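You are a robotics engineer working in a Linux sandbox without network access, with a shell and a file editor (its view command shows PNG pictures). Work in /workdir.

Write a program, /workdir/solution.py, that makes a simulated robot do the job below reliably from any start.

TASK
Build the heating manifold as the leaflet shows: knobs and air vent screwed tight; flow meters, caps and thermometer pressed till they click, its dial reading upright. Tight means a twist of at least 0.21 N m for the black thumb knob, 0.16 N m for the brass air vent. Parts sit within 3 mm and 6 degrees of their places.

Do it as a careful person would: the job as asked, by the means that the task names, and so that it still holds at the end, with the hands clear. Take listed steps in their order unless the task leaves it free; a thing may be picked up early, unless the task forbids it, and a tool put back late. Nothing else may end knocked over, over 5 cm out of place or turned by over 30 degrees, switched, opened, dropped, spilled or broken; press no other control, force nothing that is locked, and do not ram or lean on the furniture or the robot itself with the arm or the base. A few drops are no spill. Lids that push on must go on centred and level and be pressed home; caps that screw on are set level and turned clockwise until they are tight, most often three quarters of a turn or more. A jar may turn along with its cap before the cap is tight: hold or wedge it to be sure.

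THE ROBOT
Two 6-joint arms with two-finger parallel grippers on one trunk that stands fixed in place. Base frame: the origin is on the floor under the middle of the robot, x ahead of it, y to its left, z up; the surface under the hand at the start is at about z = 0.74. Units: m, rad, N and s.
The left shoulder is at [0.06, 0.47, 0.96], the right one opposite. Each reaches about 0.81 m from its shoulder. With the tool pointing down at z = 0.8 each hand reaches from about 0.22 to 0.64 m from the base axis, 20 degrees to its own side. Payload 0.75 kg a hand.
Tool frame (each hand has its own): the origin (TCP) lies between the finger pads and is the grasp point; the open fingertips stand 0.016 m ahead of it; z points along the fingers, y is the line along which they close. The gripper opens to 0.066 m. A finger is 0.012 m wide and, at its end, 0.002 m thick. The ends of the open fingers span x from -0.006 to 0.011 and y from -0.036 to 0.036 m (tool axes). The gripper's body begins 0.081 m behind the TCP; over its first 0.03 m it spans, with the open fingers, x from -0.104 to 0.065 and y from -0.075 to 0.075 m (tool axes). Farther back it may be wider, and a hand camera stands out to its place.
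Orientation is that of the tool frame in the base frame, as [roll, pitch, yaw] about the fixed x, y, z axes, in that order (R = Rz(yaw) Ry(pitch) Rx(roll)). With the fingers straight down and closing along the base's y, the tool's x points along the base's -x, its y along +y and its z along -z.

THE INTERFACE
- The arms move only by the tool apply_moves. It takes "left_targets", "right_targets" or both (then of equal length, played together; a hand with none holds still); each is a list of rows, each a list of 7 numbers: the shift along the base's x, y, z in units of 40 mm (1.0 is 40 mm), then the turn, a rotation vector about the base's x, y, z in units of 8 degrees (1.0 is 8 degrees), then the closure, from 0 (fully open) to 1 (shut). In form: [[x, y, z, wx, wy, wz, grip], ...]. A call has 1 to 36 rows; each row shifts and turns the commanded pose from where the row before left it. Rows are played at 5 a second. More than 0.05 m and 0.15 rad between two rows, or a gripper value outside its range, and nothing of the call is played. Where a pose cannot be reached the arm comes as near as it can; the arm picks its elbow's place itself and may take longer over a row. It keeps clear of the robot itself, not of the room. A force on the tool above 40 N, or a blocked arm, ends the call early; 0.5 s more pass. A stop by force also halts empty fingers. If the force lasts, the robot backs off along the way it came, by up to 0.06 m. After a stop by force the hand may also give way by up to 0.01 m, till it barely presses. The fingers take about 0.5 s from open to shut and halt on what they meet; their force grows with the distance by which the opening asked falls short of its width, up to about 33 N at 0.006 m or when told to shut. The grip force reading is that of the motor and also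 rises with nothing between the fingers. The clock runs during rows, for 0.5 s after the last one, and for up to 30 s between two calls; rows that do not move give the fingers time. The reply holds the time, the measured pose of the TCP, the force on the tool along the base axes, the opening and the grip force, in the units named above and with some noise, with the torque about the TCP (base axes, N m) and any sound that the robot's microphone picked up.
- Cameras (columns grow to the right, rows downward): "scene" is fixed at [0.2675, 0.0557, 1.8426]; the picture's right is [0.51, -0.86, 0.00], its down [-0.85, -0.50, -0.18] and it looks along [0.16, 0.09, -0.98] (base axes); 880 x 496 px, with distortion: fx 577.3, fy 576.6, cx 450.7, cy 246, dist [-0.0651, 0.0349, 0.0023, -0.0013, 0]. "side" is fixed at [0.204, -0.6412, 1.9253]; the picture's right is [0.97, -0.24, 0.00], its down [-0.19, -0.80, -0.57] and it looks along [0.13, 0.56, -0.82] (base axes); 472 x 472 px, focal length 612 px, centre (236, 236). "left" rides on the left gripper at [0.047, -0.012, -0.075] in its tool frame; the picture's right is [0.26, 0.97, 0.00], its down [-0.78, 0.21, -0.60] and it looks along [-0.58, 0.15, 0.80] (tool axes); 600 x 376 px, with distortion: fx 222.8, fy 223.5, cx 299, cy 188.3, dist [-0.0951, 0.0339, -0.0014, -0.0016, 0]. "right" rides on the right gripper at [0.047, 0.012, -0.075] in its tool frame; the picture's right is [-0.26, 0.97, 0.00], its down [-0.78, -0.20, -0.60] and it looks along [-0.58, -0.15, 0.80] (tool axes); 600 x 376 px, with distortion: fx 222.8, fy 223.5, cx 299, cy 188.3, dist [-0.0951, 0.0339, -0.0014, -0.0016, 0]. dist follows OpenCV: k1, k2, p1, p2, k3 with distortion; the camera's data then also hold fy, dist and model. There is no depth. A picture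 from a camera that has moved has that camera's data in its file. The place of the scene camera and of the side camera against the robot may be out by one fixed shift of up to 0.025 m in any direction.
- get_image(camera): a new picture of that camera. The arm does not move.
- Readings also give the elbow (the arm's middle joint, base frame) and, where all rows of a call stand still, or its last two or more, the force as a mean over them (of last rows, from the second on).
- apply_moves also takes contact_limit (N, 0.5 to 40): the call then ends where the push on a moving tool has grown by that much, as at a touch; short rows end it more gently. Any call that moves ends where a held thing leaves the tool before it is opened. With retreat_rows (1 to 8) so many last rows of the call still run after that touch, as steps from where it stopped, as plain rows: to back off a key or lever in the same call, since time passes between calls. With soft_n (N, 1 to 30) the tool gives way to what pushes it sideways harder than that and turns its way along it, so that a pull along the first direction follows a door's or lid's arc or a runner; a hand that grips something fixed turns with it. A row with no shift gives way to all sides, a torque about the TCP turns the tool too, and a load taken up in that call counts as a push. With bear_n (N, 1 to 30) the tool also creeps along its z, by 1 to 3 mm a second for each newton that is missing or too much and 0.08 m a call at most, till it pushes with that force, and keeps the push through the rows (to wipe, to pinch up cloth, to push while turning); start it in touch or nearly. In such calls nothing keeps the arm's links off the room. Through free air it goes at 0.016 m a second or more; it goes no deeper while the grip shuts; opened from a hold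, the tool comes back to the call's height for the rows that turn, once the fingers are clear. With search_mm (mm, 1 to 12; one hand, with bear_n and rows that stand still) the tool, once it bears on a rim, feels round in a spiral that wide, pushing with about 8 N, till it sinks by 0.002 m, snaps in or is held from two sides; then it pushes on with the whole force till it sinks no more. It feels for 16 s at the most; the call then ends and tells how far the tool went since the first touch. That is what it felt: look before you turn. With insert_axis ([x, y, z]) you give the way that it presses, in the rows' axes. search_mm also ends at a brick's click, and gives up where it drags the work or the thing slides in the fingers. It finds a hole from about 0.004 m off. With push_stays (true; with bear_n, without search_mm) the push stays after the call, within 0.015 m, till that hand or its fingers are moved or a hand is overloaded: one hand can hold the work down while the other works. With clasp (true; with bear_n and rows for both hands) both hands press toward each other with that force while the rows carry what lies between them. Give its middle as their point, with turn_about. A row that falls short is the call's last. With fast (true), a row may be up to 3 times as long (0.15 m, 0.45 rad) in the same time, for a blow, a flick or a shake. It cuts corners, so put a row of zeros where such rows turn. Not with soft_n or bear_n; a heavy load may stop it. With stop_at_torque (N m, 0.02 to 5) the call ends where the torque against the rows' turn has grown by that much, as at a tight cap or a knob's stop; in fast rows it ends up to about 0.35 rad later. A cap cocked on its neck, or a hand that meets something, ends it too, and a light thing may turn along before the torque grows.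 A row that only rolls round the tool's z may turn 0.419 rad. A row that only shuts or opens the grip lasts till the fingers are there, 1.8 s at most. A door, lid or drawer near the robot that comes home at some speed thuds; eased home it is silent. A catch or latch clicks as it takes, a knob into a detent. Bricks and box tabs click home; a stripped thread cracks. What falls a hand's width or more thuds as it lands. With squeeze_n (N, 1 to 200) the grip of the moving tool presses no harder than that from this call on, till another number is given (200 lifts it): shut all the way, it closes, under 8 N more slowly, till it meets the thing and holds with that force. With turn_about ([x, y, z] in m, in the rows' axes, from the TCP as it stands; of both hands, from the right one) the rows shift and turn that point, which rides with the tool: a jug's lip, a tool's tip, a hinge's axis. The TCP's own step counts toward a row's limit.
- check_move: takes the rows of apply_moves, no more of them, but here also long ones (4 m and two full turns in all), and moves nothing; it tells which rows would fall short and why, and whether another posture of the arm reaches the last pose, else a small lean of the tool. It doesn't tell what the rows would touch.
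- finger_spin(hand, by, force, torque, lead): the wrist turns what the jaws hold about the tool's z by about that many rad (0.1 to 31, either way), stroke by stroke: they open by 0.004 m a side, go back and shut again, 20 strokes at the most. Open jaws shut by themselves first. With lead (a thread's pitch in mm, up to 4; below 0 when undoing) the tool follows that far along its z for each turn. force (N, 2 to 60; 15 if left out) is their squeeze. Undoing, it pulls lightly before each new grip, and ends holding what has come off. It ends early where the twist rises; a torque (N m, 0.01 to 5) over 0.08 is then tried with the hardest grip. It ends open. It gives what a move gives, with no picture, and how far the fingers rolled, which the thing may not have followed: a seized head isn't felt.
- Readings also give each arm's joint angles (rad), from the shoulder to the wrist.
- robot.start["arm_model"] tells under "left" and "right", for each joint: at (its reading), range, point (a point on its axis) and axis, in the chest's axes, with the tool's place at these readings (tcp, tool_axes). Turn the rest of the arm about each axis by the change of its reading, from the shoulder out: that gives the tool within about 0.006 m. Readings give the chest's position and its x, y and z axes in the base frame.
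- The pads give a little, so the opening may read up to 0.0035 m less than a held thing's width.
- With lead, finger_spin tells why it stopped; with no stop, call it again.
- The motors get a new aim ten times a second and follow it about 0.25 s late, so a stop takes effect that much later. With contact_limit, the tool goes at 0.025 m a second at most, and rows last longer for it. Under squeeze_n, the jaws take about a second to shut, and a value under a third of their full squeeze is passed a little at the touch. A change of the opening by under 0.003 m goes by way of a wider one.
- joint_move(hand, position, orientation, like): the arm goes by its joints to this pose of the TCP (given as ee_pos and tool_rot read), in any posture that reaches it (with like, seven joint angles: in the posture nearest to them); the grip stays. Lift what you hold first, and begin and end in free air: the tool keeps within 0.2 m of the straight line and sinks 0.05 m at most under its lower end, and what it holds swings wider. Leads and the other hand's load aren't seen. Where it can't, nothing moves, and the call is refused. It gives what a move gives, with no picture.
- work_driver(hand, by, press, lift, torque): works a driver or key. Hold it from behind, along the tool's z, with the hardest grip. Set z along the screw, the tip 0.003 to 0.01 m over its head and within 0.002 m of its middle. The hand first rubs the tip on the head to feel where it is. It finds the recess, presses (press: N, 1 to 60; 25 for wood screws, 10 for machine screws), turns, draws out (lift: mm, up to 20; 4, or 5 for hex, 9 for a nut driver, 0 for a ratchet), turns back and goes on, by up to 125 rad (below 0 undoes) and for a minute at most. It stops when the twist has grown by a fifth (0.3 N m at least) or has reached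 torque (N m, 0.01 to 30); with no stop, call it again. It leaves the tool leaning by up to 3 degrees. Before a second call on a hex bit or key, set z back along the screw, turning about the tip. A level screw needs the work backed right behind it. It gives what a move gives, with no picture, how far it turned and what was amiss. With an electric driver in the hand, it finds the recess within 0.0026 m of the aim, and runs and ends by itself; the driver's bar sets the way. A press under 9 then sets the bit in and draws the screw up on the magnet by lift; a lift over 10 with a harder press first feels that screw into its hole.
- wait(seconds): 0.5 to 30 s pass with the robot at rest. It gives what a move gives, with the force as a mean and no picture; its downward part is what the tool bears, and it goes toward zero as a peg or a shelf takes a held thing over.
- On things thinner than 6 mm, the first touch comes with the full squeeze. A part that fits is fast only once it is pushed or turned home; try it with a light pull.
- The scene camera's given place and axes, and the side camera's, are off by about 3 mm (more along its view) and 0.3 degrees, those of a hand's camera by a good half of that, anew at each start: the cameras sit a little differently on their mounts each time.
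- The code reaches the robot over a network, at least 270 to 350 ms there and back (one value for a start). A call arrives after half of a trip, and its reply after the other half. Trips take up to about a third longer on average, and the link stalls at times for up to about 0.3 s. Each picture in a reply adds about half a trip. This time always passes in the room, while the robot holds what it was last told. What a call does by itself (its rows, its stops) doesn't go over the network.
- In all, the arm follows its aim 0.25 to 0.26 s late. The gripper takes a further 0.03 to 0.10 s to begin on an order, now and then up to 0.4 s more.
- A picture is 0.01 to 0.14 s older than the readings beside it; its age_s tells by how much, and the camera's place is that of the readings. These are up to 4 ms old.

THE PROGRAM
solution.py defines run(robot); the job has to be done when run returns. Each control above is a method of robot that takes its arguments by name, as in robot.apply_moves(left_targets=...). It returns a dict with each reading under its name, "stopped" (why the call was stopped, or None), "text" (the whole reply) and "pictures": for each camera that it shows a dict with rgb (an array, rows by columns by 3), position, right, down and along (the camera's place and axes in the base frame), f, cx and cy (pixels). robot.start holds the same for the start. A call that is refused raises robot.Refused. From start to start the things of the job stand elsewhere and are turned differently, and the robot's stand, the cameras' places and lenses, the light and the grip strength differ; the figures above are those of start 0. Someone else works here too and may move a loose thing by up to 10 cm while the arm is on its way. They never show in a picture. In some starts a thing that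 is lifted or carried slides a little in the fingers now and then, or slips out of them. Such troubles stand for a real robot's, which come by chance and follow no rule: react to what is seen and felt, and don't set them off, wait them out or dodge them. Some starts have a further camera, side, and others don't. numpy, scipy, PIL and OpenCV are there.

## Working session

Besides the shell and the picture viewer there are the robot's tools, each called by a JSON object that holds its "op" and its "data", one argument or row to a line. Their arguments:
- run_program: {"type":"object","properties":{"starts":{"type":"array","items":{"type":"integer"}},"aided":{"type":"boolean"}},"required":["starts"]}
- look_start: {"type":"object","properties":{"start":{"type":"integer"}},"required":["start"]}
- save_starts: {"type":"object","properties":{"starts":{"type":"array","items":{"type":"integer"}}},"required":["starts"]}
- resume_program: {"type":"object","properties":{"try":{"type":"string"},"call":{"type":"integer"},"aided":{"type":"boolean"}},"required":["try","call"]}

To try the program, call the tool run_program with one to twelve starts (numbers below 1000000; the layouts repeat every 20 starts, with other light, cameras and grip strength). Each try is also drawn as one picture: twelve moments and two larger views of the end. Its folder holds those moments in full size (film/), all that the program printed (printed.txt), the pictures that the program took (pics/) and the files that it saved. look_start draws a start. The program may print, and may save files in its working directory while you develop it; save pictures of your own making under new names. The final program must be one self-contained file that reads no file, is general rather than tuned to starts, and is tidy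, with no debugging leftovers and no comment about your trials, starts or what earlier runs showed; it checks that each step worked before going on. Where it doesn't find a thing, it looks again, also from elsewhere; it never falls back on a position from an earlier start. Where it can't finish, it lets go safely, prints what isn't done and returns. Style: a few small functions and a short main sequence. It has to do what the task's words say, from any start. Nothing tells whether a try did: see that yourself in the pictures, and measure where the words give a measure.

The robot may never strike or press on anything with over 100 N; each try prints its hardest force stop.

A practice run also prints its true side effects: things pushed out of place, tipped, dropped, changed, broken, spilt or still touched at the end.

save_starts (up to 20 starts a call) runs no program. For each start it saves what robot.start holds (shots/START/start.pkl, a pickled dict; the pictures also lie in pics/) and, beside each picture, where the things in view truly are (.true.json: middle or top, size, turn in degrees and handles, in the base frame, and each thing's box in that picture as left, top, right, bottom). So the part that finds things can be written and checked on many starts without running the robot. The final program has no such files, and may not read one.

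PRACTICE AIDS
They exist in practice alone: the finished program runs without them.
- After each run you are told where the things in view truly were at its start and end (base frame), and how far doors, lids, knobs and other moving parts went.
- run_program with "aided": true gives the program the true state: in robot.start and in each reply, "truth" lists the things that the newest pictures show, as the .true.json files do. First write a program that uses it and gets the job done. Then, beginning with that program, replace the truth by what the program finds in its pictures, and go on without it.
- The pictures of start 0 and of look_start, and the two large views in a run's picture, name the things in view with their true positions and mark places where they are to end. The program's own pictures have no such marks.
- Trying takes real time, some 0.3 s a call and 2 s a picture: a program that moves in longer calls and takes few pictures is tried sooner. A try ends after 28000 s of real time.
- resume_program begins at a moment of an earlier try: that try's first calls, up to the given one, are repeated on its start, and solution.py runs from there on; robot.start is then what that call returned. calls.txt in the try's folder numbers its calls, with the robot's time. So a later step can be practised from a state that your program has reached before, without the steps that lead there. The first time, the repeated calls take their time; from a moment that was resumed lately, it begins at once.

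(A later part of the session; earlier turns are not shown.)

```bash
cd /workdir && cat src/d_arm.py; cat devwrap.py
```

```text
# ---------------------------------------------------------------- arms

UPPER_ARM, FOREARM, WRIST_TO_TOOL, ELBOW_CRANK = 0.30586, 0.3, 0.19974, 0.196
JOINT_RANGES = np.array([(-3, -1.8, 0.3, -3, 0.1, -3.02), (3, 1.2, 3, 3, 2.12, 3.02)])
FULL_OPENING, SHOULDER_STRENGTH, BAR_WEIGHT = 66, 14.2, 6.0
GIVE = np.array([4, 4.5, 4, 4, 4, 4]) * 1e-3
FRICTION, TOUCH = 3, 6.5


def about(axis, angles):
    """Rotation matrices about the x (0), y (1) or z (2) axis."""
    matrix = np.zeros(np.shape(angles) + (3, 3))
    i, j = (axis + 1) % 3, (axis + 2) % 3
    matrix[..., axis, axis] = 1
    matrix[..., i, i] = matrix[..., j, j] = np.cos(angles)
    matrix[..., j, i], matrix[..., i, j] = np.sin(angles), -np.sin(angles)
    return matrix


def camera_of(picture):
    axes = np.column_stack([picture["right"], picture["down"], picture["along"]])
    return pose(picture["position"], Rotation.from_matrix(axes).as_rotvec())


class Linkage:
    """An arm's kinematics, with the errors of its joint readings as far as they have been learned."""

    def __init__(self, start, name):
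        geometry = start["arm_model"][name]
        self.side = np.sign(geometry["axis"][0][2])
        self.shoulder = np.add(start["chest position"], geometry["point"][1])
        self.errors, self.payload = np.zeros(15), 0.0
        self.doubt = np.diag(np.square([1 * DEG] * 3 + [2 * DEG] * 3 + [0.25 * DEG] * 6 + [0.015, 0.015, 0.001]))

    def chain(self, joints):
        """Tool poses, joint axes and points on these axes."""
        waist, shoulder, elbow, twist, pitch, roll = np.moveaxis(joints, -1, 0)
        base = about(2, self.side * waist)
        forearm = base @ about(1, shoulder + elbow)
        wrist = forearm @ about(2, self.side * twist)
        tool = np.zeros(waist.shape + (4, 4))
        tool[..., :3, :3] = wrist @ about(1, pitch) @ about(2, self.side * roll)
        middle = self.shoulder + UPPER_ARM * (base @ about(1, shoulder + ELBOW_CRANK))[..., 2]
        end = middle + FOREARM * forearm[..., 2]
        tool[..., :3, 3], tool[..., 3, 3] = end + WRIST_TO_TOOL * tool[..., :3, 2], 1
        axes = [self.side * base[..., 2], base[..., 1], base[..., 1], self.side * forearm[..., 2], wrist[..., 1],
                self.side * tool[..., :3, 2]]
        return tool, np.stack(axes, -2), np.stack(np.broadcast_arrays(self.shoulder, self.shoulder, middle, end, end, end), -2)

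    def unchain(self, tools):
        """Joint angles for tool poses; the elbow is straight where the pose is too far."""
        x, y, z = np.moveaxis(tools[..., :3, 3] - WRIST_TO_TOOL * tools[..., :3, 2] - self.shoulder, -1, 0)
        cosine = (x * x + y * y + z * z - UPPER_ARM ** 2 - FOREARM ** 2) / (2 * UPPER_ARM * FOREARM)
        heading, bend = np.arctan2(y, x), np.arccos(np.clip(cosine, -1, 1))
        upper = np.arctan2(np.hypot(x, y), z) - np.arctan2(FOREARM * np.sin(bend), UPPER_ARM + FOREARM * np.cos(bend))
        hand = about(1, -upper - bend) @ about(2, -heading) @ tools[..., :3, :3]
        return np.stack([self.side * heading, upper - ELBOW_CRANK, bend + ELBOW_CRANK,
                         self.side * np.arctan2(hand[..., 1, 2], hand[..., 0, 2]), np.arccos(np.clip(hand[..., 2, 2], -1, 1)),
                         self.side * np.arctan2(hand[..., 2, 1], -hand[..., 2, 0])], -1)

    def loads(self, joints, payload=None):
        """Rough torques of the weight of the arm and its payload on the joints."""
        tool, axes, points = self.chain(joints)
        hand = (tool[..., :3, 3] - 0.11 * tool[..., :3, 2] - 0.012 * tool[..., :3, 0])[..., None, :]
        moment = 9 * (hand - points) + 8 * (points[..., 3:4, :] - points)
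        moment += (payload or self.payload) * (tool[..., None, :3, 3] - points)
        moment[..., :2, :] += 8 * (points[..., 2:3, :] - self.shoulder)
        return np.cross(axes, moment)[..., 2] * -1

    def give(self, joints):
        """How far each joint yields to a newton that pushes the tool up."""
        tool, axes, points = self.chain(joints)
        return GIVE * np.cross(axes, tool[:3, 3] - points)[:, 2]

    def with_shoulder(self, joints, shoulder):
        """Joint angles that put the tool on the same point with the shoulder at this angle; the hand tilts instead."""
        goal, joints = self.chain(joints)[0][:3, 3], np.r_[joints[0], shoulder, joints[2:]]
        for _ in range(3):
            tool, axes, points = self.chain(joints)
            joints[::2] += np.linalg.solve(np.cross(axes, tool[:3, 3] - points)[::2].T, goal - tool[:3, 3])
        return joints

    def influence(self, joints):
        """How the joints' true angles depend on the first twelve errors: offsets, sag and play."""
        loads = self.loads(joints)[..., None, :]
        every = np.broadcast_to(np.eye(6), loads.shape[:-2] + (6, 6))
        return np.concatenate([every, (every * loads)[..., 1:5], (every * np.tanh(loads / 0.05))[..., 3:5]], -1)

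    def tool_at(self, joints):
        tools = self.chain(joints + self.influence(joints) @ self.errors[:12])[0]
        tools[..., :3, 3] += self.errors[12:]
        return tools

    def joints_for(self, tools):
        tools = np.array(tools)
        tools[..., :3, 3] -= self.errors[12:]
        joints = self.unchain(tools)
        return joints - self.influence(joints - self.errors[:6]) @ self.errors[:12]

    def sensitivity(self, joints, point):
        """The step of a point that rides with the tool, per unit of each error."""
        _, axes, points = self.chain(joints)
        return np.c_[np.r_[np.cross(axes, point - self.errors[12:] - points).T, axes.T] @ self.influence(joints), np.eye(6, 3)]

    def play(self, joints, point):
        """Covariance of such a point's step from what no calibration removes."""
        slopes = self.sensitivity(joints, point)[:, :6] * [0.08, 0.1, 0.1, 0.15, 0.2, 0.15] * DEG
        return slopes @ slopes.T + spread(0.2, 0.2, 0.05, 0.05)

    def vagueness(self, joints, point):
        """Covariance of the step by which a fixed thing at this point may seem to be off."""
        slopes = self.sensitivity(joints, point)
        return slopes @ self.doubt @ slopes.T + self.play(joints, point)

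    def learn(self, joints, truth, fit):
        """Kalman update from a fit of something whose pose is known."""
        slopes = -self.sensitivity(joints, truth[:3, 3])
        weight = fit.information @ np.linalg.inv(np.eye(6) + self.play(joints, truth[:3, 3]) @ fit.information)
        self.doubt = np.linalg.inv(np.linalg.inv(self.doubt) + slopes.T @ weight @ slopes)
        self.errors = self.errors + self.doubt @ slopes.T @ weight @ difference(fit.place, truth)


def eased(count):
    """Shares of the way after each of so many rows, starting and ending gently."""
    share = np.arange(1, count + 1) / count
    return 0.35 * share + 0.65 * share * share * (3 - 2 * share)


def straight(start, goal, pace=0.025):
    """Tool poses, one a row, on the straight way to the goal."""
    step = difference(goal, start)
    count = int(max(np.linalg.norm(step[:3]) / pace, np.linalg.norm(step[3:]) / (3.5 * pace))) + 1
    return np.array([nudged(start, step * share) for share in eased(count)])


def swing(start, goal):
    """Joint angles, one set a row, on the straight way through joint space."""
    count = int(np.max(np.abs(goal - start) / [0.055, 0.055, 0.07, 0.11, 0.11, 0.11])) + 1
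    return start + np.outer(eased(count), goal - start)


class Arm(Linkage):
    """Moves one arm and looks through its camera."""

    def __init__(self, robot, name):
        super().__init__(robot.start, name)
        self.robot, self.name = robot, name
        self.slack, self.gap, self.clicked = 0.0, FULL_OPENING, False
        self.move, self.held, self.mishaps = None, None, []
        self.note(robot.start)
        picture = robot.start["pictures"][name]
        self.lens = self.mount = inverse(self.chain(self.joints)[0]) @ camera_of(picture)
        self.lens_doubt = spread(1.7, 1.7, 0.15, 0.15)
        self.find_fingers(picture)

    def note(self, reply):
        self.clicked |= "snap" in reply.get("text", "")
        turn = Rotation.from_euler("xyz", reply[self.name + "_tool_rot"]).as_rotvec()
        self.joints = self.unchain(pose(reply[self.name + "_ee_pos"], turn))
        self.opening, self.push = reply[self.name + "_gripper_width"] / MM, reply[self.name + "_ft_force"][2]
        return reply

    @property
    def tool(self):
        return self.tool_at(self.joints)

    @property
    def holds(self):
        return bool(self.move) and abs(self.opening - self.move.width) < 4.5

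    def find_fingers(self, picture):
        """Learns how the camera sits on the gripper from a picture of the open fingers."""
        fit = Fit(View(picture, self.lens), finger_model(FULL_OPENING), np.eye(4), self.lens_doubt)
        if fit.score > 0.25:
            self.lens = inverse(fit.place) @ self.lens
            self.lens_doubt = np.linalg.inv(np.linalg.inv(self.lens_doubt) + 0.1 * fit.information)

    def look(self):
        picture = self.robot.get_image(camera=self.name)["pictures"][self.name]
        self.joints = self.unchain(camera_of(picture) @ inverse(self.mount))
        return self.view(picture, self.joints)

    def view(self, picture, joints):
        """A picture, seen from where the camera is now believed to have been."""
        tool = self.tool_at(joints)
        return View(picture, tool @ self.lens, [(finger_model(round(self.opening), True), tool)])

    def play_rows(self, steps, **options):
        """Plays the steps; tells whether a limit on the torque ended them. Any other stop is trouble."""
        closure = float(np.clip(1 - self.gap / FULL_OPENING, 0, 1))
        rows = [[*map(float, step[:3] / 0.04), *map(float, step[3:] / (8 * DEG)), closure] for step in steps]
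        for first in range(0, len(rows), 36):
            stop = self.note(self.robot.apply_moves(**{self.name + "_targets": rows[first:first + 36]}, **options))["stopped"]
            if stop:
                self.slack = 0.0
                if "torque grew" in stop:
                    return True
                raise Trouble(stop)
        return False

    def follow(self, path, still=1, **options):
        """Runs through joint angles, one set a row, leading the shoulder by what its friction holds back.

        Far out, the shoulder is too weak to rise with a bar in the hand; there the other joints stand in for it.
        """
        aims = [self.joints]
        for aim in path:
            highest = aims[-1][1] - 0.07 * (abs(self.loads(aims[-1])[1]) < SHOULDER_STRENGTH)
            aims.append(np.clip(self.with_shoulder(aim, highest) if self.payload and aim[1] < highest else aim, *JOINT_RANGES))
        aims = np.array(aims)
        for aim, turn, load in zip(aims, np.diff(aims[:, 1], prepend=aims[0, 1]), np.abs(self.loads(aims)[:, 1])):
            band = 0.001 + 0.0015 * load
            self.slack = np.clip(self.slack + 3 * turn, -band, band)
            aim[1] += self.slack
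        tools = self.chain(aims)[0]
        steps = []
        for start, end in zip(tools, tools[1:]):
            step = difference(end, start)
            count = int(max(np.linalg.norm(step[:3]) / 0.049, np.linalg.norm(step[3:]) / 0.148)) + 1
            steps += [step / count] * count
        return self.play_rows(steps + [np.zeros(6)] * still, **options)

    def slide(self, goal, pace=0.025, **options):
        """Moves the tool straight to the goal."""
        return self.follow(self.joints_for(straight(self.tool, goal, pace)), **options)

    def miss(self, goal, point):
        """The step that a point, given in the tool's frame, still lacks."""
        return lever(goal[:3, :3] @ point) @ difference(goal, self.tool)

    def creep(self, goal, point, pace=0.01, **options):
        """Brings the point to its place, never upwards. The wrist, which has least friction, makes up small misses."""
        tool, miss = self.tool, self.miss(goal, point)
        reach = tool[:3, :3] @ (point + (0, 0, WRIST_TO_TOOL))
        sweep = lever(reach)[:3, 3:]
        turn = np.r_[np.linalg.solve(sweep[:2, :2], miss[:2] - sweep[:2, 2] * miss[5]), miss[5]]
        if np.linalg.norm(turn - miss[3:]) > 1.3 * DEG:
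            return self.slide(raised(goal, -max(miss[2], 0)), pace, **options)
        step = lever(tool[:3, 2] * WRIST_TO_TOOL) @ np.r_[0, 0, min(miss[2] - sweep[2] @ turn, 0), turn]
        return self.slide(nudged(tool, step), pace, **options)

    def ease(self, rise=0.0):
        """Takes back the push on what the tool rests on."""
        self.follow([self.joints_for(raised(self.tool, rise)) + self.give(self.joints) * max(self.push - FRICTION, 0)], still=2)

    def settle(self, goal, point, across=0.6, upward=2.5, tries=6):
        """Creeps to the goal until the point lies within so many millimetres of its place.

        From too low it comes down anew; where it touches something it stays just above that.
        """
        for attempt in range(tries + 1):
            if self.push > TOUCH:
                goal = raised(goal, MM - min(self.miss(goal, point)[2], 0))
                self.ease(MM)
            miss = self.miss(goal, point)
            if np.hypot(*miss[:2]) < across * MM and abs(miss[2]) < upward * MM and np.linalg.norm(miss[3:]) < 1.6 * DEG:
                return True
            if attempt < tries and miss[2] > upward * MM:
                self.slide(raised(goal, 0.035), still=2)
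                self.slide(raised(goal, 0.012), 0.015)
                self.creep(raised(goal, min(0.7 * miss[2], 0.007)), point)
            elif attempt < tries:
                self.creep(goal, point)
        return False

    def set_fingers(self, gap, **options):
        self.gap = gap
        self.play_rows([np.zeros(6)], **options)


# ======================= development wrapper (not part of the final program)
import pickle,time,traceback,ctypes,resource,os
cv2.setNumThreads(1)
    for _f in ('openblas_set_num_threads','openblas_set_num_threads64_','scipy_openblas_set_num_threads64_','scipy_openblas_set_num_threads'):
        if hasattr(ctypes.CDLL(_l),_f): getattr(ctypes.CDLL(_l),_f)(1)
_txt=open('log.txt','w');EVENTS=[];_depth=[0];QUIET=[0]
class Spy:
    def __init__(s,robot):
        s._r=robot;s.start=robot.start;s.Refused=robot.Refused;s.n=0;s.clock=0;s.calls=[];s.truths=[]
        for c,p in s.start['pictures'].items(): p['no']=(0,c)
    def __getattr__(s,name):
        f=getattr(s._r,name)
        def call(**kw):
            try: r=f(**kw)
            except s.Refused as e: say('REFUSED',name,e);raise
            s.n+=1;s.clock=r.get('clock',s.clock)
            for c,p in r.get('pictures',{}).items(): p['no']=(s.n,c)
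            s.calls.append((s.n,name,kw,{k:v for k,v in r.items() if k not in('pictures',)}))
            if name!='get_image':
                extra=[l[:150] for l in r['text'].split('\n') if not l.startswith(('stopped','left_','right_','clock','chest','left joints','right joints')) and 'so far' not in l]
                if extra or r['stopped']: say('  !!',name,r['stopped'],'|',' | '.join(extra))
            return r
        return call
SPY=[None]
def say(*a):
    s=SPY[0];_txt.write('%4d %5.0f '%((s.n,s.clock) if s else (0,0))+'  '*_depth[0]+' '.join(map(str,a))+'\n');_txt.flush()
def mm(T):
    z=T[:3,2];return '(%.1f %.1f %.1f|%.1f %.1f y%.1f)'%(*(T[:3,3]*1000),np.degrees(np.arcsin(z[0])),np.degrees(np.arcsin(z[1])),yaw_of(T)/DEG)
def st(d): return '[%.1f %.1f %.1f|%.1f %.1f %.1f]'%(*(d[:3]*1000),*(d[3:]/DEG))
def show(x):
    if isinstance(x,np.ndarray) and x.shape==(4,4): return mm(x)
    if isinstance(x,Thing): return x.kind+mm(x.place)
    if isinstance(x,Arm): return x.name[0].upper()
    if isinstance(x,Move): return 'Move(%.1f %s %s tilt%.0f w%s %s)'%(x.cost,show(x.thing),show(x.arm),np.degrees(np.arccos(np.clip(-(x.thing.place@x.grip)[2,2],-1,1))) if x.grip is not None else 0,x.width,'own' if x.direct else 'aside')
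    if isinstance(x,Step): return '%s@%s'%(x.kind,x.seat)
    if isinstance(x,float): return '%.4g'%x
    if isinstance(x,(int,str,bool,np.bool_,np.integer)) or x is None: return str(x)
    if isinstance(x,tuple) and len(x)<6: return ','.join(show(y) for y in x)
    return ''
def state(arm):
    r=SPY[0].calls[-1][3] if SPY[0].calls else {}
    for c in SPY[0].calls[::-1]:
        if arm.name+'_ft_force' in c[3]: r=c[3];break
    return 'w%.1f F%s'%(arm.opening,np.round(r.get(arm.name+'_mean force',r.get(arm.name+'_ft_force',0)),0).astype(int))
def traced(f,name,head=True,after=None):
    def g(*a,**k):
        line=name+' '+' '.join(filter(None,map(show,a)))
        if head: say(line)
        _depth[0]+=1;t=time.process_time()
        try: r=f(*a,**k)
        except Trouble as e:
            _depth[0]-=1
            if not hasattr(e,'said'): e.said=1;say('TROUBLE in',name,':',e)
            raise
        except BaseException: _depth[0]-=1;raise
        _depth[0]-=1;t=time.process_time()-t
        tail=(show(r) if r is not None else '')+(' '+after(*a) if after else '')+(' cpu%.0f'%t if t>3 else '')
        if not head: say(line,'->',tail)
        elif tail: say('  ->',tail)
        return r
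    return g
_Fit=Fit
class Fit(_Fit):
    def __init__(s,view,model,guess,prior):
        super().__init__(view,model,guess,prior)
        if QUIET[0]: return
        kind=next((k for k,m in MODELS.items() if m is model),None)
        if kind is None and len(model.solids)==10: return
        if kind is None: ASSEMBLIES.setdefault(len(model.solids),model.solids)
        EVENTS.append(dict(n=SPY[0].n,no=view.picture.get('no'),camera=view.camera,kind=kind or len(model.solids),guess=guess,prior=prior,place=s.place,score=s.score,share=s.share,
                           occ=[(next((k for k,m in MODELS.items() if m is mo),None) or ('f',round(2000*np.abs(mo.corners[:,1]).min())),pl) for mo,pl in view.occluders]))
        say('fit#%d'%(len(EVENTS)-1),kind or 'assembly','%.2f/%.2f'%(s.score,s.share),st(difference(s.place,guess)))
ASSEMBLIES={};SURVEYS=[]
_find=find
def find(views,wanted,known,foreign,hints=()):
    QUIET[0]=1;t=time.process_time();before=[(h.kind,h.place.copy()) for h in hints]
    try: found=_find(views,wanted,known,foreign,hints)
    finally: QUIET[0]=0
    SURVEYS.append(dict(n=SPY[0].n,views=[(v.picture['no'],v.camera,[(next((k for k,m in MODELS.items() if m is mo),'f'),pl) for mo,pl in v.occluders]) for v in views],wanted=wanted,
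                        known=[(k.kind,k.place,k.base and k.base.kind) for k in known],foreign=foreign,hints=before,found=[(f.kind,f.place,f.score) for f in found],scenery=BENCHES[0].scenery,errors=[a.errors for a in BENCHES[0].arms]))
    say('found %d of %d, cpu %.0f'%(len(found),len(wanted),time.process_time()-t))
    for f in found:
        if not any(k==f.kind and np.linalg.norm(p[:3,3]-f.place[:3,3])<0.005 for k,p in before): say('   ',show(f),'%.2f'%f.score)
    return found
BENCHES=[]
_binit=Bench.__init__
def _init(s,robot): BENCHES.append(s);_binit(s,robot)
Bench.__init__=_init
for _n in 'do_step pick set_down mount insert offer screw check_seat free_hands approach'.split(): globals()[_n]=traced(globals()[_n],_n)
next_move=traced(next_move,'next_move',False);best_stroke=(lambda f:lambda *a:(lambda r:(say('stroke',show(tuple(r))),r)[1])(f(*a)))(best_stroke)
travel=traced(travel,'travel',False,lambda arm,goal,*a:st(difference(goal,arm.tool)))
lower=traced(lower,'lower',False,lambda arm,place,h:st(difference(arm.tool@arm.held,place))+state(arm))
shut=traced(shut,'shut',False,lambda arm,*a:state(arm));let_go=traced(let_go,'let_go',False);press=traced(press,'press',False,lambda arm:state(arm)+' clicked %s'%arm.clicked)
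swivel=traced(swivel,'swivel',False,lambda arm,*a:mm(arm.tool)+state(arm))
Arm.settle=traced(Arm.settle,'settle',False,lambda arm,goal,point,*a:st(arm.miss(goal,point)))
Bench.survey=traced(Bench.survey,'survey');Router.drop_off=traced(Router.drop_off,'drop_off',False)
_run=run
def run(robot):
    SPY[0]=robot=Spy(robot);t=time.time()
    try: MAIN(robot)
    except Exception: traceback.print_exc(file=_txt);print(traceback.format_exc()[-600:])
    finally:
        _txt.flush();print('calls',robot.n,'clock %.0f'%robot.clock,'real %.0f cpu %.0f rss %.0f'%(time.time()-t,time.process_time(),resource.getrusage(0).ru_maxrss/1024))
        pickle.dump(dict(events=EVENTS,assemblies=ASSEMBLIES,surveys=SURVEYS,calls=robot.calls,start={k:v for k,v in robot.start.items() if k!='pictures'}),open('log.pkl','wb'))
MAIN=_run
TRIES_PER_STEP=5
```

```bash
cd /workdir && cat src/a_geometry.py src/b_models.py src/c_vision.py
```

```text
"""Builds the heating manifold: bars, bridges, knobs, vent, flow meters, inserts, caps, thermometer.

Every part has a small solid model. The scene camera finds the parts roughly; the hand cameras
fit the models' edges to place them exactly, and calibrate the arms against the base plate.
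Poses are 4 x 4 matrices in metres; the models' measures are in millimetres.
"""
import collections
import contextlib
import functools
import itertools

import cv2
import numpy as np
from scipy.spatial.transform import Rotation

MM = 0.001
DEG = np.pi / 180
BENCH = 0.74
ON_THE_LEVEL = np.array([1, 1, 0, 0, 0, 1])


class Trouble(Exception):
    """A step did not work out."""


# ---------------------------------------------------------------- poses

def pose(position=(0, 0, 0), turn=(0, 0, 0)):
    """Pose from a position and a rotation vector."""
    matrix = np.eye(4)
    matrix[:3, :3] = cv2.Rodrigues(np.array(turn, float))[0]
    matrix[:3, 3] = position
    return matrix


def inverse(matrix):
    result = np.eye(4)
    result[:3, :3] = matrix[:3, :3].T
    result[:3, 3] = -matrix[:3, 3] @ matrix[:3, :3]
    return result


def apply(matrix, points):
    return np.asarray(points) @ matrix[:3, :3].T + matrix[:3, 3]


def apply_each(matrices, points):
    return points @ matrices[:, :3, :3].transpose(0, 2, 1) + matrices[:, None, :3, 3]


def nudged(matrix, step):
    """The pose shifted by step[:3] and turned about its own origin by step[3:], in the outer axes."""
    result = pose(matrix[:3, 3] + step[:3], step[3:])
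    result[:3, :3] = result[:3, :3] @ matrix[:3, :3]
    return result


def raised(matrix, height):
    return nudged(matrix, (0, 0, height, 0, 0, 0))


def difference(goal, start):
    """The step that nudges start into goal."""
    turn = Rotation.from_matrix(goal[:3, :3] @ start[:3, :3].T).as_rotvec()
    return np.r_[goal[:3, 3] - start[:3, 3], turn]


def lever(offset):
    """Maps a step of a pose to the step of a pose that rides with it at this offset."""
    result = np.eye(6)
    result[:3, 3:] = np.cross(np.eye(3), offset).T
    return result


def unit(vectors):
    return vectors / (np.linalg.norm(vectors, axis=-1, keepdims=True) + 1e-12)


def yaw_of(matrix):
    return np.arctan2(matrix[1, 0], matrix[0, 0])


def spread(xy, z, lean, yaw):
    """Covariance of a step, from standard deviations in millimetres and degrees."""
    return np.diag(np.square([xy * MM, xy * MM, z * MM, lean * DEG, lean * DEG, yaw * DEG]))


def wobble(place, pivot, xy, z, lean, spin):
    """Like spread, but the turns are about the pose's own axes, through a pivot given in its frame."""
    carry = np.eye(6)
    carry[3:, 3:] = place[:3, :3]
    carry = lever(-place[:3, :3] @ pivot) @ carry
    return carry @ spread(xy, z, lean, spin) @ carry.T


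def ramp(values, low, high):
    return np.clip((values - low) / (high - low), 0, 1)


# ---------------------------------------------------------------- solid models

BLUE, RED, BRASS, GREY, WHITE, DARK, WOOD, NOTHING = range(8)


def block(colour, x, y, z):
    (x0, x1), (y0, y1), (z0, z1) = sorted(x), sorted(y), sorted(z)
    ring = [(x0, y0), (x1, y0), (x1, y1), (x0, y1)]
    return colour, np.c_[ring, [z0] * 4], np.c_[ring, [z1] * 4]


def wedge(colour, lower, upper):
    """A solid between two level rectangles, each (x range, y range, z)."""
    return (colour, *(block(colour, x, y, (z, z))[1] for x, y, z in (lower, upper)))


def drum(colour, radius, z, at=(0, 0), sides=20, top_radius=None):
    angles = np.arange(sides) * 2 * np.pi / sides
    ring = np.c_[np.cos(angles), np.sin(angles)]
    return (colour, np.c_[at + ring * radius, [z[0]] * sides],
            np.c_[at + ring * (top_radius or radius), [z[1]] * sides])


def bore(radius, z, at=(0, 0)):
    """The dark mouth of a hole."""
    return drum(DARK, radius, (z, z + 0.1), at, 20 if radius > 4 else 12)


def moved(solid, position=(0, 0, 0), turn=(0, 0, 0)):
    colour, lower, upper = solid
    return colour, apply(pose(position, turn), lower), apply(pose(position, turn), upper)


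def fill(canvas, pixels, value):
    cv2.fillConvexPoly(canvas, cv2.convexHull((pixels * 16).astype(np.int32)), value, shift=4)


class Model:
    """Convex prisms, each (colour, lower ring, upper ring), with points sampled along their edges."""

    def __init__(self, solids, spacing=2.0):
        self.solids = solids
        planes, samples, self.first_plane = [], [], []
        for index, (colour, lower, upper) in enumerate(solids):
            sides = unit(np.cross(np.roll(lower, -1, 0) - lower, upper - lower))
            bottom = -unit(np.cross(lower, np.roll(lower, -1, 0)).sum(0))
            top = unit(np.cross(upper, np.roll(upper, -1, 0)).sum(0))
            self.first_plane.append(len(planes))
            planes += [np.r_[n, -n @ p * MM] for n, p in zip([*sides, bottom, top], [*lower, lower[0], upper[0]])]
            for i in range(len(lower)):
                for a, b, faces, sharp in ((lower[i - 1], lower[i], (bottom, sides[i - 1]), True),
                                           (upper[i - 1], upper[i], (top, sides[i - 1]), True),
                                           (lower[i], upper[i], (sides[i - 1], sides[i]), len(lower) < 8)):
                    count = int(np.linalg.norm(b - a) / spacing + 0.877) or 1
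                    samples += [np.r_[(a + (b - a) * (k + 0.5) / count) * MM, (b - a) / count * MM, *faces,
                                      sharp, colour, index] for k in range(count)]
        self.planes = np.array(planes, np.float32)
        samples = np.array(samples)
        colours = np.array([solid[0] for solid in solids])
        touching = (self.depths(samples[:, :3]) < 0.05 * MM) & (samples[:, 14:] != np.arange(len(solids)))
        samples = samples[~(touching & (samples[:, 13:14] == colours)).any(1)]
        self.points, self.spans, self.face_a, self.face_b = (samples[:, i:i + 3] for i in (0, 3, 6, 9))
        self.sharp, self.colour = samples[:, 12] > 0, samples[:, 13].astype(int)
        self.corners = np.vstack([ring for solid in solids for ring in solid[1:]]) * MM
        self.feet = np.vstack([ring for solid in solids for ring in solid[1:] if np.ptp(ring, axis=0).max() > 8]) * MM
        self.middle = (self.corners.min(0) + self.corners.max(0)) / 2
        self.core = np.vstack([0.6 * ring + 0.2 * (solid[1] + solid[2]).mean(0) for solid in solids for ring in solid[1:]]) * MM

    def posed(self, place):
        """Each solid's colour and corners at this pose, the highest last."""
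        solids = [(colour, apply(place, np.vstack(rings) * MM)) for colour, *rings in self.solids]
        return sorted(solids, key=lambda solid: solid[1][:, 2].max())

    def paint(self, shape, project, place, below=np.inf):
        """A picture of the colours of the solids that begin below this height."""
        canvas = np.full(shape, NOTHING, np.uint8)
        for colour, corners in self.posed(place):
            if corners[:, 2].min() < below:
                fill(canvas, project(corners), colour)
        return canvas

    def heights(self, points):
        return np.asarray(points, np.float32) @ self.planes[:, :3].T + self.planes[:, 3]

    def depths(self, points):
        """About how far each point lies outside each solid."""
        return np.maximum.reduceat(self.heights(points), self.first_plane, axis=1)

    def hides(self, points, eye, margin=-0.3 * MM):
        """Which points cannot be seen from the eye."""
        start, end = self.heights(points) - margin, self.heights(eye) - margin
        with np.errstate(divide="ignore", invalid="ignore"):
            crossing = start / (start - end)
        enter = np.maximum.reduceat(np.where(start > 0, np.where(end > 0, 2, crossing), 0), self.first_plane, axis=1)
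        leave = np.minimum.reduceat(np.where((start <= 0) & (end > 0), crossing, 1), self.first_plane, axis=1)
        return (enter < leave).any(1)


# ---------------------------------------------------------------- the things on the bench

PORTS = (84, 42, 0, -42, -84)
SLOT, SADDLE = 37, 122
PLATE_TOP, SADDLE_TOP, STUD_TOP, BAR_HEIGHT, PORT_TOP = 12, 24, 76, 30, 44
RACK_TOP, DIAL = 18, 34
RACK_HOLES = list(itertools.product((99, 35.5, -19, -71.8, -124.5), (-29.8, 29.8)))


def plate_model():
    solids = [block(DARK, (-78, 78), (-156, 156), (0, PLATE_TOP))]
    for end in (1, -1):
        y = (end * (SADDLE - 10), end * (SADDLE + 10))
        solids += [block(GREY, (-60, 60), y, (PLATE_TOP, SADDLE_TOP)), block(GREY, (-21.4, 21.4), y, (SADDLE_TOP, 33)),
                   wedge(GREY, ((-21.4, 21.4), y, 33), ((-19, 19), y, 36)), drum(GREY, 3, (36, STUD_TOP), (0, end * SADDLE), 12)]
        for row, colour in ((1, RED), (-1, BLUE)):
            solids += [drum(GREY, 4.4, (PLATE_TOP, 16), (row * 69, end * 146), 12),
                       block(colour, (row * 25, row * 49), (end * 141, end * 148), (PLATE_TOP, 36)),
                       block(GREY, (row * 52.6, row * 60), y, (SADDLE_TOP, 33)),
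                       wedge(GREY, ((row * 52.6, row * 60), y, 33), ((row * 55, row * 60), y, 36))]
    return Model(solids)


def bar_model(band):
    def beam(colour, y, half):
        ring = np.array([(2.5 - half, -half), (half - 2.5, -half), (half, 2.5 - half), (half, half - 2.5)])
        x, z = np.vstack([ring, -ring]).T
        return (colour, *(np.c_[x, [end] * 8, z + BAR_HEIGHT / 2] for end in sorted(y, reverse=True)))

    solids = [beam(GREY, (-139, 139), 15), beam(band, (102.5, 105.5), 15.15), beam(band, (-102.5, -105.5), 15.15)]
    for y in PORTS:
        solids += [drum(BRASS, 10.7, (BAR_HEIGHT, PORT_TOP), (0, y)), bore(6, PORT_TOP, (0, y))]
    for y, (radius, span) in itertools.product(PORTS[:4], ((10.5, (15, 21)), (8, (21, 30)))):
        solids.append(moved(drum(BRASS, radius, span, sides=12), (0, y, 15), (0, -np.pi / 2, 0)))
    return Model(solids)


def turned(*steps, more=()):
    """A turned part from its steps: colour, radius, lower and upper height, and the upper radius of a cone."""
    return Model([drum(colour, radius, (low, high), top_radius=max(cone, default=None))
                  for colour, radius, low, high, *cone in steps] + list(more), 1.5)


@functools.lru_cache(None)
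def finger_model(opening, solid=False):
    """Both fingers in the tool's frame: their open frames, or their bulk, which hides things."""
    solids = []
    for side in (1, -1):
        def cut(x, z):
            return x, (side * (opening / 2 + 0.102 * (16 - z)), side * (opening / 2 + 2.5 + 0.29 * (16 - z))), z
        solids += [wedge(DARK, cut((-6.8, 12.9), -1.2), cut((-0.7, 8.9), 16)),
                   wedge(DARK, cut((-25.9, -16.5), -55.4), cut((-6.8, 3), -1.2)),
                   wedge(DARK, cut((11.2, 22.6), -42.8), cut((3, 12.9), -1.2)),
                   wedge(DARK, cut((22.9, 27.3), -55.4), cut((11.2, 25.2), -42.8)),
                   wedge(DARK, cut((-25, 26), -66), cut((-25.9, 27.3), -55.4))]
        if solid:
            solids += [wedge(DARK, cut((-22, 14), -46), cut((-6, 6), -1.2)),
                       block(DARK, (-27, 30.5), (side * (opening / 2 + 6), side * (opening / 2 + 33)), (-81, -46))]
    return Model(solids, 50 if solid else 2)


OPEN_PORT = Model([bore(6, 13)], 1)
MODELS = {
    "plate": plate_model(),
    "rack": Model([block(WOOD, (-148, 148), (-52.5, 52.5), (0, RACK_TOP))] + [bore(6, RACK_TOP, at) for at in RACK_HOLES]),
    "supply bar": bar_model(RED),
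    "return bar": bar_model(BLUE),
    "bridge": Model([block(GREY, (-58, 58), (-10, 10), (7, 15)), block(GREY, (53, 58), (-10, 10), (0, 7)),
                     block(GREY, (-58, -53), (-10, 10), (0, 7)), bore(3.6, 15), bore(3.6, 6.9)]),
    "knob": turned((BRASS, 8, 0, 5.3), (DARK, 14.5, 5.3, 18.1), more=[bore(3, 18.1), bore(3, -0.1)]),
    "vent": turned((BRASS, 5.6, 0, 12.4), (BRASS, 10.3, 12.4, 18.6), (BRASS, 13.2, 18.6, 20.5, 14.8), (BRASS, 14.8, 20.5, 49),
                   (BRASS, 15.6, 49, 57), (DARK, 4, 57, 65)),
    "flow meter": turned((BRASS, 5.7, 0, 12.8), (BRASS, 10.3, 12.8, 18), (RED, 9.6, 18, 28.3), (WHITE, 7.75, 28.3, 56.2),
                         (WHITE, 7.75, 56.2, 58.5, 5.6)),
    "insert": turned((BRASS, 5.7, 0, 12), (BRASS, 9, 12, 24), (GREY, 1.6, 24, 28)),
    "cap": turned((BLUE, 14.3, 0, 32.2), (BLUE, 14.3, 32.2, 35.2, 12.2), more=[bore(11.5, -0.1)]),
    "thermometer": turned((BRASS, 5.9, 0, 13), (GREY, 7.2, 13, 21.5), (GREY, 17.9, 21.5, 33.9), (WHITE, 17.5, 33.9, DIAL)),
}


# ---------------------------------------------------------------- pictures and edge fitting

# For each colour: how its outline shows in log red, green and blue (inside minus outside), and
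# how much a mere step in brightness counts.
CONTRAST = np.array([(-0.7, 0, 0.7), (1.1, -1.1, 0), (0.3, 1.2, -1.5), (-1.3, 0, 1.3), (-0.6, 0.4, 1.0),
                     (-1.0, -0.4, 0.7), (0.8, 0.8, -0.6)])
SHADING = np.array([0.15, 0.15, 0.25, 0.8, 0.3, 0.3, 0.3])

CELL = 2 * MM
GRID = np.stack(np.meshgrid(np.arange(0.12, 0.82, CELL), np.arange(-0.46, 0.70, CELL), indexing="ij"), -1)


def level(height):
    """Every fifth of the grid's points, at so many millimetres above the bench."""
    return np.insert(GRID[2::5, 2::5], 2, BENCH + height * MM, axis=2)


class View:
    """A picture with its lens and the believed pose of its camera."""

    def __init__(self, picture, camera, occluders=()):
        self.picture, self.camera, self.occluders = picture, camera, list(occluders)
        self.focal = np.array([picture["f"], picture.get("fy", picture["f"])])
        self.centre = np.array([picture["cx"], picture["cy"]])
        self.distortion = np.array(picture.get("dist", np.zeros(5)), float)
        self.size = np.array(picture["rgb"].shape[1::-1])
        self.logs = np.log(picture["rgb"].astype(np.float32) + 14)

    def project(self, points):
        local = apply(inverse(self.camera), points)
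        flat = np.clip(local[..., :2] / np.maximum(local[..., 2:], 1e-3), -3, 3)
        x, y = flat[..., 0], flat[..., 1]
        k1, k2, p1, p2, k3 = self.distortion
        r2 = x * x + y * y
        scale = 1 + r2 * (k1 + r2 * (k2 + r2 * k3))
        bent = np.stack([x * scale + 2 * p1 * x * y + p2 * (r2 + 2 * x * x),
                         y * scale + 2 * p2 * x * y + p1 * (r2 + 2 * y * y)], -1)
        return self.centre + self.focal * bent

    def sees(self, points):
        pixels = self.project(points)
        seen = ((pixels > 3) & (pixels < self.size - 4)).all(1)
        for model, place in self.occluders:
            back = inverse(place)
            seen[seen] = ~model.hides(apply(back, points[seen]), apply(back, self.camera[:3, 3]), 0.4 * MM)
        return seen

    def sharpness(self, points):
        """How well a level patch at each point shows."""
        sight = self.camera[:3, 3] - points
        return self.sees(points) * (self.focal[0] * MM * sight[:, 2] / (sight * sight).sum(1)) ** 2

    def materials(self):
        """How much, up to 255, each pixel looks like each of the colours, judged against the bench's brown."""
        points = level(0).reshape(-1, 3)
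        column, row = self.project(points[self.sees(points)]).astype(int).T
        samples = self.logs[row, column]
        warmth = samples[:, 0] - samples[:, 2]
        bench = np.median(samples[warmth >= np.median(warmth)], axis=0)
        red, green, blue = cv2.split(self.logs - bench)
        cold, light = blue - red, (red + green + blue) / 3
        is_blue = ramp(cold, 0.58, 0.82) * ramp(-red, -0.35, -0.15)
        pale, bright = ramp(cold, 0.12, 0.3) * (1 - is_blue), ramp(light, 0.05, 0.35)
        return np.uint8(255 * np.array([
            is_blue, ramp(red - 1.3 * green + 0.3 * blue, 0.12, 0.28), ramp(1.8 * green - 0.8 * red - blue, 0.1, 0.24),
            pale * (0.7 + 0.3 * bright), pale * (0.3 + 0.7 * bright), pale * (1 - 0.6 * bright),
            ramp(light, 0.1, 0.3) * ramp(-cold, -0.1, 0.02)]))

    def slopes(self, low, high, mixes, blur):
        """Gradients (x + iy) of mixes of the colours within a window, scaled to the height of a step."""
        smooth = cv2.GaussianBlur(self.logs[low[1]:high[1], low[0]:high[0]], (0, 0), blur)
        mixed = [cv2.transform(smooth, mix[None] * 1.25 * np.hypot(blur, 0.9)) for mix in mixes]
        return np.array([cv2.merge([cv2.Sobel(one, -1, dx, 1 - dx, ksize=1) for dx in (1, 0)]) for one in mixed]).view(np.complex64)


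class Outline:
    """The edge points of a posed model that a view can see, and how they move with the pose."""

    def __init__(self, view, model, place, most=500):
        eye = apply(inverse(place), view.camera[:3, 3])
        sight = eye - model.points
        front_a, front_b = (sight * model.face_a).sum(1) > 0, (sight * model.face_b).sum(1) > 0
        index = np.flatnonzero((front_a != front_b) | (front_a & model.sharp))
        points = apply(place, model.points[index])
        pixels = view.project(points)
        along = view.project(points + model.spans[index] @ place[:3, :3].T) - pixels
        framed = ((pixels > 3) & (pixels < view.size - 4)).all(1)
        length = np.linalg.norm(along, axis=1) * framed
        self.stride = max(1.5, length.sum() / (2 * most))
        pick = np.flatnonzero(np.diff(np.floor(np.cumsum(length) / self.stride), prepend=0) > 0)
        pick = pick[~model.hides(model.points[index[pick]], eye)]
        seen = view.sees(points[pick])
        self.share = framed.mean() * seen.sum() / max(len(seen), 1)
        pick = pick[seen]
        self.index, points, along = index[pick], points[pick], unit(along[pick])
        self.pixels = view.project(points)
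        shifts = np.stack([view.project(points + 1e-5 * axis) - self.pixels for axis in np.eye(3)], -1) / 1e-5
        self.motion = np.concatenate([shifts, np.cross((points - place[:3, 3])[:, None], shifts)], -1)
        outward = np.cross(model.spans[self.index], sight[self.index])
        outward *= np.sign((outward * (model.face_a + model.face_b)[self.index]).sum(1))[:, None]
        normals = along[:, ::-1] * (1, -1)
        self.normals = normals * np.sign(np.einsum("ni,nij,nj->n", normals, shifts, outward @ place[:3, :3].T))[:, None]
        self.colour = model.colour[self.index]
        self.rim = (front_a != front_b)[self.index]
        self.weight = np.where(self.rim, 1.0, 0.4)

    def strength(self, view, steps, blur):
        """For each step of the pose, how much the picture looks like the outline's edges there."""
        motion, steps = np.float32(self.motion), np.float32(steps)
        column, row = (np.int32(np.clip(steps @ motion[:, k].T + np.float32(self.pixels[:, k] + 0.5), 0, int(view.size[k]) - 1))
                       for k in (0, 1))
        low = np.maximum(np.array([column.min(), row.min()]) - 3 * blur, 0)
        colours, channel = np.unique(self.colour, return_inverse=True)
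        slopes = view.slopes(low, np.array([column.max(), row.max()]) + 3 * blur, [np.full(3, 1 / 3), *CONTRAST[colours]], blur)
        cell, across = (row - int(low[1])) * slopes.shape[2] + column - int(low[0]), np.complex64(self.normals @ (1, -1j))
        shade = np.abs((slopes.take(cell) * across).real) * np.float32(np.where(self.rim, SHADING[self.colour], 1))
        colour = np.maximum(-(slopes.take(cell + np.int32(channel + 1) * slopes[0].size) * across).real, 0) * self.rim
        return np.tanh(1.5 * (colour + shade)) @ np.float32(self.weight / self.weight.sum())

    def profiles(self, view, offsets):
        """Edge strength, interpolated, at these distances along each point's normal."""
        grid = (self.pixels[:, None] + offsets[:, None] * self.normals[:, None]).astype(np.float32)
        rise = np.gradient(cv2.remap(view.logs, grid, None, cv2.INTER_CUBIC, borderMode=cv2.BORDER_REPLICATE), offsets, axis=1)
        rise = cv2.GaussianBlur(rise, (9, 1), 2)
        colour = np.maximum(-np.einsum("nsc,nc->ns", rise, CONTRAST[self.colour]), 0)
        shade = np.abs(rise.mean(2))
        return 3 * np.where(self.rim[:, None], colour + SHADING[self.colour, None] * shade, shade)

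    def offsets(self, view, reach):
        """For each point, the distance to the likeliest edge near it and that edge's weight."""
        steps = np.arange(-2 * reach - 1.5, 2 * reach + 1.6, 0.25)
        profile = self.profiles(view, steps)
        peaks = (profile >= np.roll(profile, 1, 1)) & (profile > np.roll(profile, -1, 1))
        peaks[:, [0, -1]] = False
        merit = peaks * np.tanh(1.5 * profile) * np.exp(-0.5 * (steps / reach) ** 2)
        best = np.clip(merit.argmax(1), 1, len(steps) - 2)
        before, at, after = (profile[np.arange(len(best)), best + k] for k in (-1, 0, 1))
        fine = np.clip(0.5 * (after - before) / np.maximum(2 * at - before - after, 1e-6), -0.5, 0.5)
        return steps[best] + 0.25 * fine, merit.max(1) * self.weight


class Fit:
    """A model's pose in a view: the score tells how well its edges show, the share how much of it is in sight."""

    def __init__(self, view, model, guess, prior):
        self.view, self.model, self.guess = view, model, guess
        self.place, self.prior = guess, prior + 1e-10 * np.eye(6)
        self.score, self.share, self.information = 0.0, 0.0, np.zeros((6, 6))
        if self.search():
            self.polish()

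    def search(self, draws=1500):
        """Draws poses from the prior and narrows down on the best of them, from blurred edges to sharp ones."""
        random = np.random.default_rng(0)
        root, stiffness = np.linalg.cholesky(self.prior), np.linalg.inv(self.prior)
        steps, centre = None, np.zeros(6)
        for _ in range(8):
            outline = Outline(self.view, self.model, nudged(self.guess, centre), 110)
            if len(outline.index) < 12:
                return False
            moves = outline.motion.reshape(-1, 6) / np.sqrt(len(outline.index))
            if steps is None:
                width = np.linalg.norm(moves @ root)
                blur = 4 if width > 14 else 2 if width > 5 else 1
                steps = 1.3 * random.standard_normal((draws * (4 if width > 14 else 1), 6)) @ root.T
                steps[0] = 0
            else:
                cloud = np.linalg.inv(np.linalg.cholesky(stiffness + moves.T @ moves * 6 / blur ** 2))
                steps = np.vstack([steps, np.repeat(steps, 15, 0) + random.standard_normal((15 * len(steps), 6)) @ cloud])
            merit = outline.strength(self.view, steps - centre, blur) - 0.002 * (steps @ stiffness * steps).sum(1)
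            steps = steps[np.argsort(-merit)[:30]]
            settled = np.linalg.norm(moves @ (steps[0] - centre)) < blur
            centre = steps[0]
            if settled and blur == 1:
                break
            blur = max(1, blur // 2) if settled else blur
        self.place = nudged(self.guess, centre)
        return True

    def polish(self):
        """Gauss-Newton steps on the distances to the nearest edges."""
        stiffness = np.linalg.inv(self.prior)
        for reach in (1.8, 1.3, 1.0, 0.8, 0.8):
            outline = Outline(self.view, self.model, self.place)
            if len(outline.index) < 12:
                return
            offsets, weights = outline.offsets(self.view, reach)
            slopes = np.einsum("ni,nij->nj", outline.normals, outline.motion)
            weighted = slopes.T * weights * min(1.0, outline.stride / 8) / 0.5 ** 2
            self.information = weighted @ slopes
            pull = weighted @ offsets - stiffness @ difference(self.place, self.guess)
            self.place = nudged(self.place, np.linalg.solve(self.information + stiffness, pull))
        self.score = weights.sum() / outline.weight.sum()
        self.share = outline.share
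```

```bash
cd /workdir && cat t_re.py; cat exp.py; cat t_find.py; cat tp.sh; ls runs | tail -30; df -h . | tail -1
```

```text
# python3 t_re.py 026_160:1030 ... : re-run find on a logged survey; shows what is not upright and the rivals
exec(open('rs.py').read())
LOG=[];_c=candidates
def candidates(*a):
    for t in _c(*a): LOG.append(t);yield t
for a in A:
    run,n=a.split(':');L=Log(run);LOG.clear();t=time.time();s=survey_at(L,int(n.strip('f')));F=refind(L,int(n.strip('f')),'f' not in n);R=sorted([f for f in LOG if f not in F and f.score],key=lambda f:-f.score);M=[]
    for o in F:
        r=[f for f in R if f.kind!='rack' and o.kind!='rack' and f.clashes(o) and (f.kind!=o.kind or abs(f.place[2,2]-o.place[2,2])>.3)]
        if r: M.append((o.score-r[0].score,name(o)+' vs '+name(r[0])))
    print(a,'%d/%d %.0fs'%(len(F),len(s['wanted']),time.time()-t),'odd:',*[name(f) for f in F if not f.upright],'| rivals:',*[m[1] for m in sorted(M)[:3]],'| false:',*[name(f) for f in R if f.kind!='rack' and not any(f.clashes(o) for o in F if o.kind!='rack')][:2],flush=True)

def attempt(bench,f,*a):
    try: f(*a);return True
    except (Trouble,bench.robot.Refused) as e:
        say('FAILED',e);free_hands(bench);return False
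def router_of(bench,thing): return Router(bench,thing,bench.goal(next(s for s in STEPS if s.kind==thing.kind)))
def shift(bench,thing,lean=None):
    router=router_of(bench,thing)
    if lean and thing.kind=='thermometer': router.kind='fallen thermometer'
    if lean: router.attitudes=lambda:[(resting(thing.model,lean,yaw*DEG),2) for yaw in range(0,360,30)]
    move=router.move(direct=False);say('SHIFT',lean,show(move))
    if np.isinf(move.cost): raise Trouble('no way')
    pick(bench,move);place,turn=router.drop_off(move.arm,False);set_down(bench,move.arm,place@turn)
def easiest(bench,kind,upright):
    things=[t for t in bench.loose if t.kind==kind and t.upright==upright]
    return min(things,key=lambda t:router_of(bench,t).efforts(t.place).min(),default=None)
def report(bench):
    print(bench.robot.n,[(t.kind,int(np.degrees(np.arccos(t.place[2,2]))),round(t.score,2)) for t in bench.loose if not t.upright],len(bench.loose))
def flips(robot):
    global lay_flat
    bench=Bench(robot);bench.survey(0);report(bench);keep=lay_flat;lay_flat=lambda *a:None
    for kind,lean in (('insert',76),('knob',80),('knob',80),('thermometer',80),('bridge',98)):
        thing=easiest(bench,kind,True)
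        if thing: attempt(bench,shift,bench,thing,lean)
    lay_flat=keep
    bench.survey(0);report(bench)
    for thing in list(bench.loose):
        if abs(thing.place[2,2])<0.8 and thing.kind in('insert','knob','thermometer'): attempt(bench,shift,bench,thing,{'insert':168,'knob':160,'thermometer':145}[thing.kind])
    for _ in range(4):
        bench.survey(0);report(bench);bench.visits=[]
        fallen=[t for t in bench.loose if not t.upright]
        if not fallen: break
        for thing in fallen: attempt(bench,shift,bench,thing)
    free_hands(bench)
def MAIN(robot):
    import re
    print(os.getcwd());m=re.search(r'start(\d+)',os.getcwd())
    return flips(robot) if m and int(m.group(1))>=1000 else _run(robot)
import os;os.environ['OPENBLAS_NUM_THREADS']='1'
exec(open('replay.py').read())
import sys
cv2.setNumThreads(1)
KIND={'red-banded supply bar':'supply bar','blue-banded return bar':'return bar','clamp bridge':'bridge','brass valve insert':'insert','black thumb knob':'knob','flow meter':'flow meter','blue valve cap':'cap'}
def truths(n):
    out={}
    for f in glob.glob(f'shots/{n}/pics/*.true.json'):
        d=json.load(open(f));d=d if isinstance(d,list) else d.get('things',d)
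        for t in d:
            if t['name'] in KIND: out[tuple(t['centre'])]=(KIND[t['name']],np.array(t['centre']),t)
    return list(out.values())
LOG=[];_c=candidates
def candidates(*a):
    for t in _c(*a): LOG.append(t);yield t
for folder in sys.argv[1:]:
    n=folder.split('start')[-1];LOG.clear();t=time.time()
    b,views=replay_views(folder);F=find(views,WANT,b.fixed,b.foreign)
    TT=truths(n);mid=lambda f:f.middle
    pairs=[min(((mid(f)-c)[:2] for f in F if f.kind==k),key=np.linalg.norm,default=np.ones(2)) for k,c,_ in TT];off=np.median(pairs,0)
    err=np.linalg.norm(pairs-off,axis=1)*1000
    fmt=lambda f:'%s%s %.2f'%(f.kind[:6],'' if f.upright else '/lying',f.score)
    R=sorted([f for f in LOG if f not in F and f.score],key=lambda f:-f.score)
    M=[]
    for o in F:
        r=[f for f in R if f.kind!='rack' and f.clashes(o) and (f.kind!=o.kind or abs(f.place[2,2]-o.place[2,2])>.3 or 'bar' in f.kind and f.place[0,0]*o.place[0,0]<0) and o.kind!='rack']
        if r: M.append((o.score-r[0].score,fmt(o)+' vs '+fmt(r[0])))
    print(n,len(F),'%.0fs'%(time.time()-t),'maxerr %.1f of %d'%(err.max(),len(err)),'| low',*[fmt(f) for f in sorted(F,key=lambda f:f.score)[:3]],'| false',*[fmt(f)+str(f.middle[:2].round(2)) for f in R if f.kind!='rack' and not any(f.clashes(o) for o in F if o.kind!='rack')][:2],'| rival',*[m[1] for m in sorted(M)[:2]],'| lying',*[fmt(f) for f in F if not f.upright])
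    for e,(k,c,t) in zip(err,TT):
        if e>5: print('   MISSED',k,c,t.get('tilt'),'%.0f'%e)
    if len(F)<21: print('   lacking',collections.Counter(WANT)-collections.Counter(f.kind for f in F))
    pickle.dump(dict(found=[(f.kind,f.place,f.score) for f in F],plate=b.plate.place,foreign=b.foreign,scenery=b.scenery,errors=[a.errors for a in b.arms]),open(f'v/found{n}.pkl','wb'))
(python3 t_plan.py 120 121 122 123 124 125 126 127 128 129 > /tmp/o1 2>&1 &  python3 t_plan.py 130 131 132 133 134 135 136 137 138 139 > /tmp/o2 2>&1; wait); cat /tmp/o1 /tmp/o2 | python3 -c "
import sys,re
for l in sys.stdin:
    l=l.replace('np.int64','');l=re.sub(r'\d+\.stroke ([lr]) \[(\d+), \(?[-\d]+\)?, (\d+)\]',r'S\3',l);l=re.sub(r'\d+\.~[LR]:[a-z ]*\([-\d,]*\)->\([-\d,]*\) c[0-4]\.\d t\d+(?= \||$)','~',l);print(l.strip().replace(' | ',' '))
"
026_start169
026_start170
026_start171
026_start173
026_start178
027_start182
027_start184
027_start186
027_start194
028_start1002
028_start1006
028_start1015
028_start182
028_start183
028_start184
028_start186
028_start192
028_start194
028_start195
028_start196
029_start1022
029_start1026
029_start202
029_start203
029_start204
029_start206
029_start212
029_start214
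029_start215
029_start216
/dev/vda        252G  5.7G   76G   7% /
```

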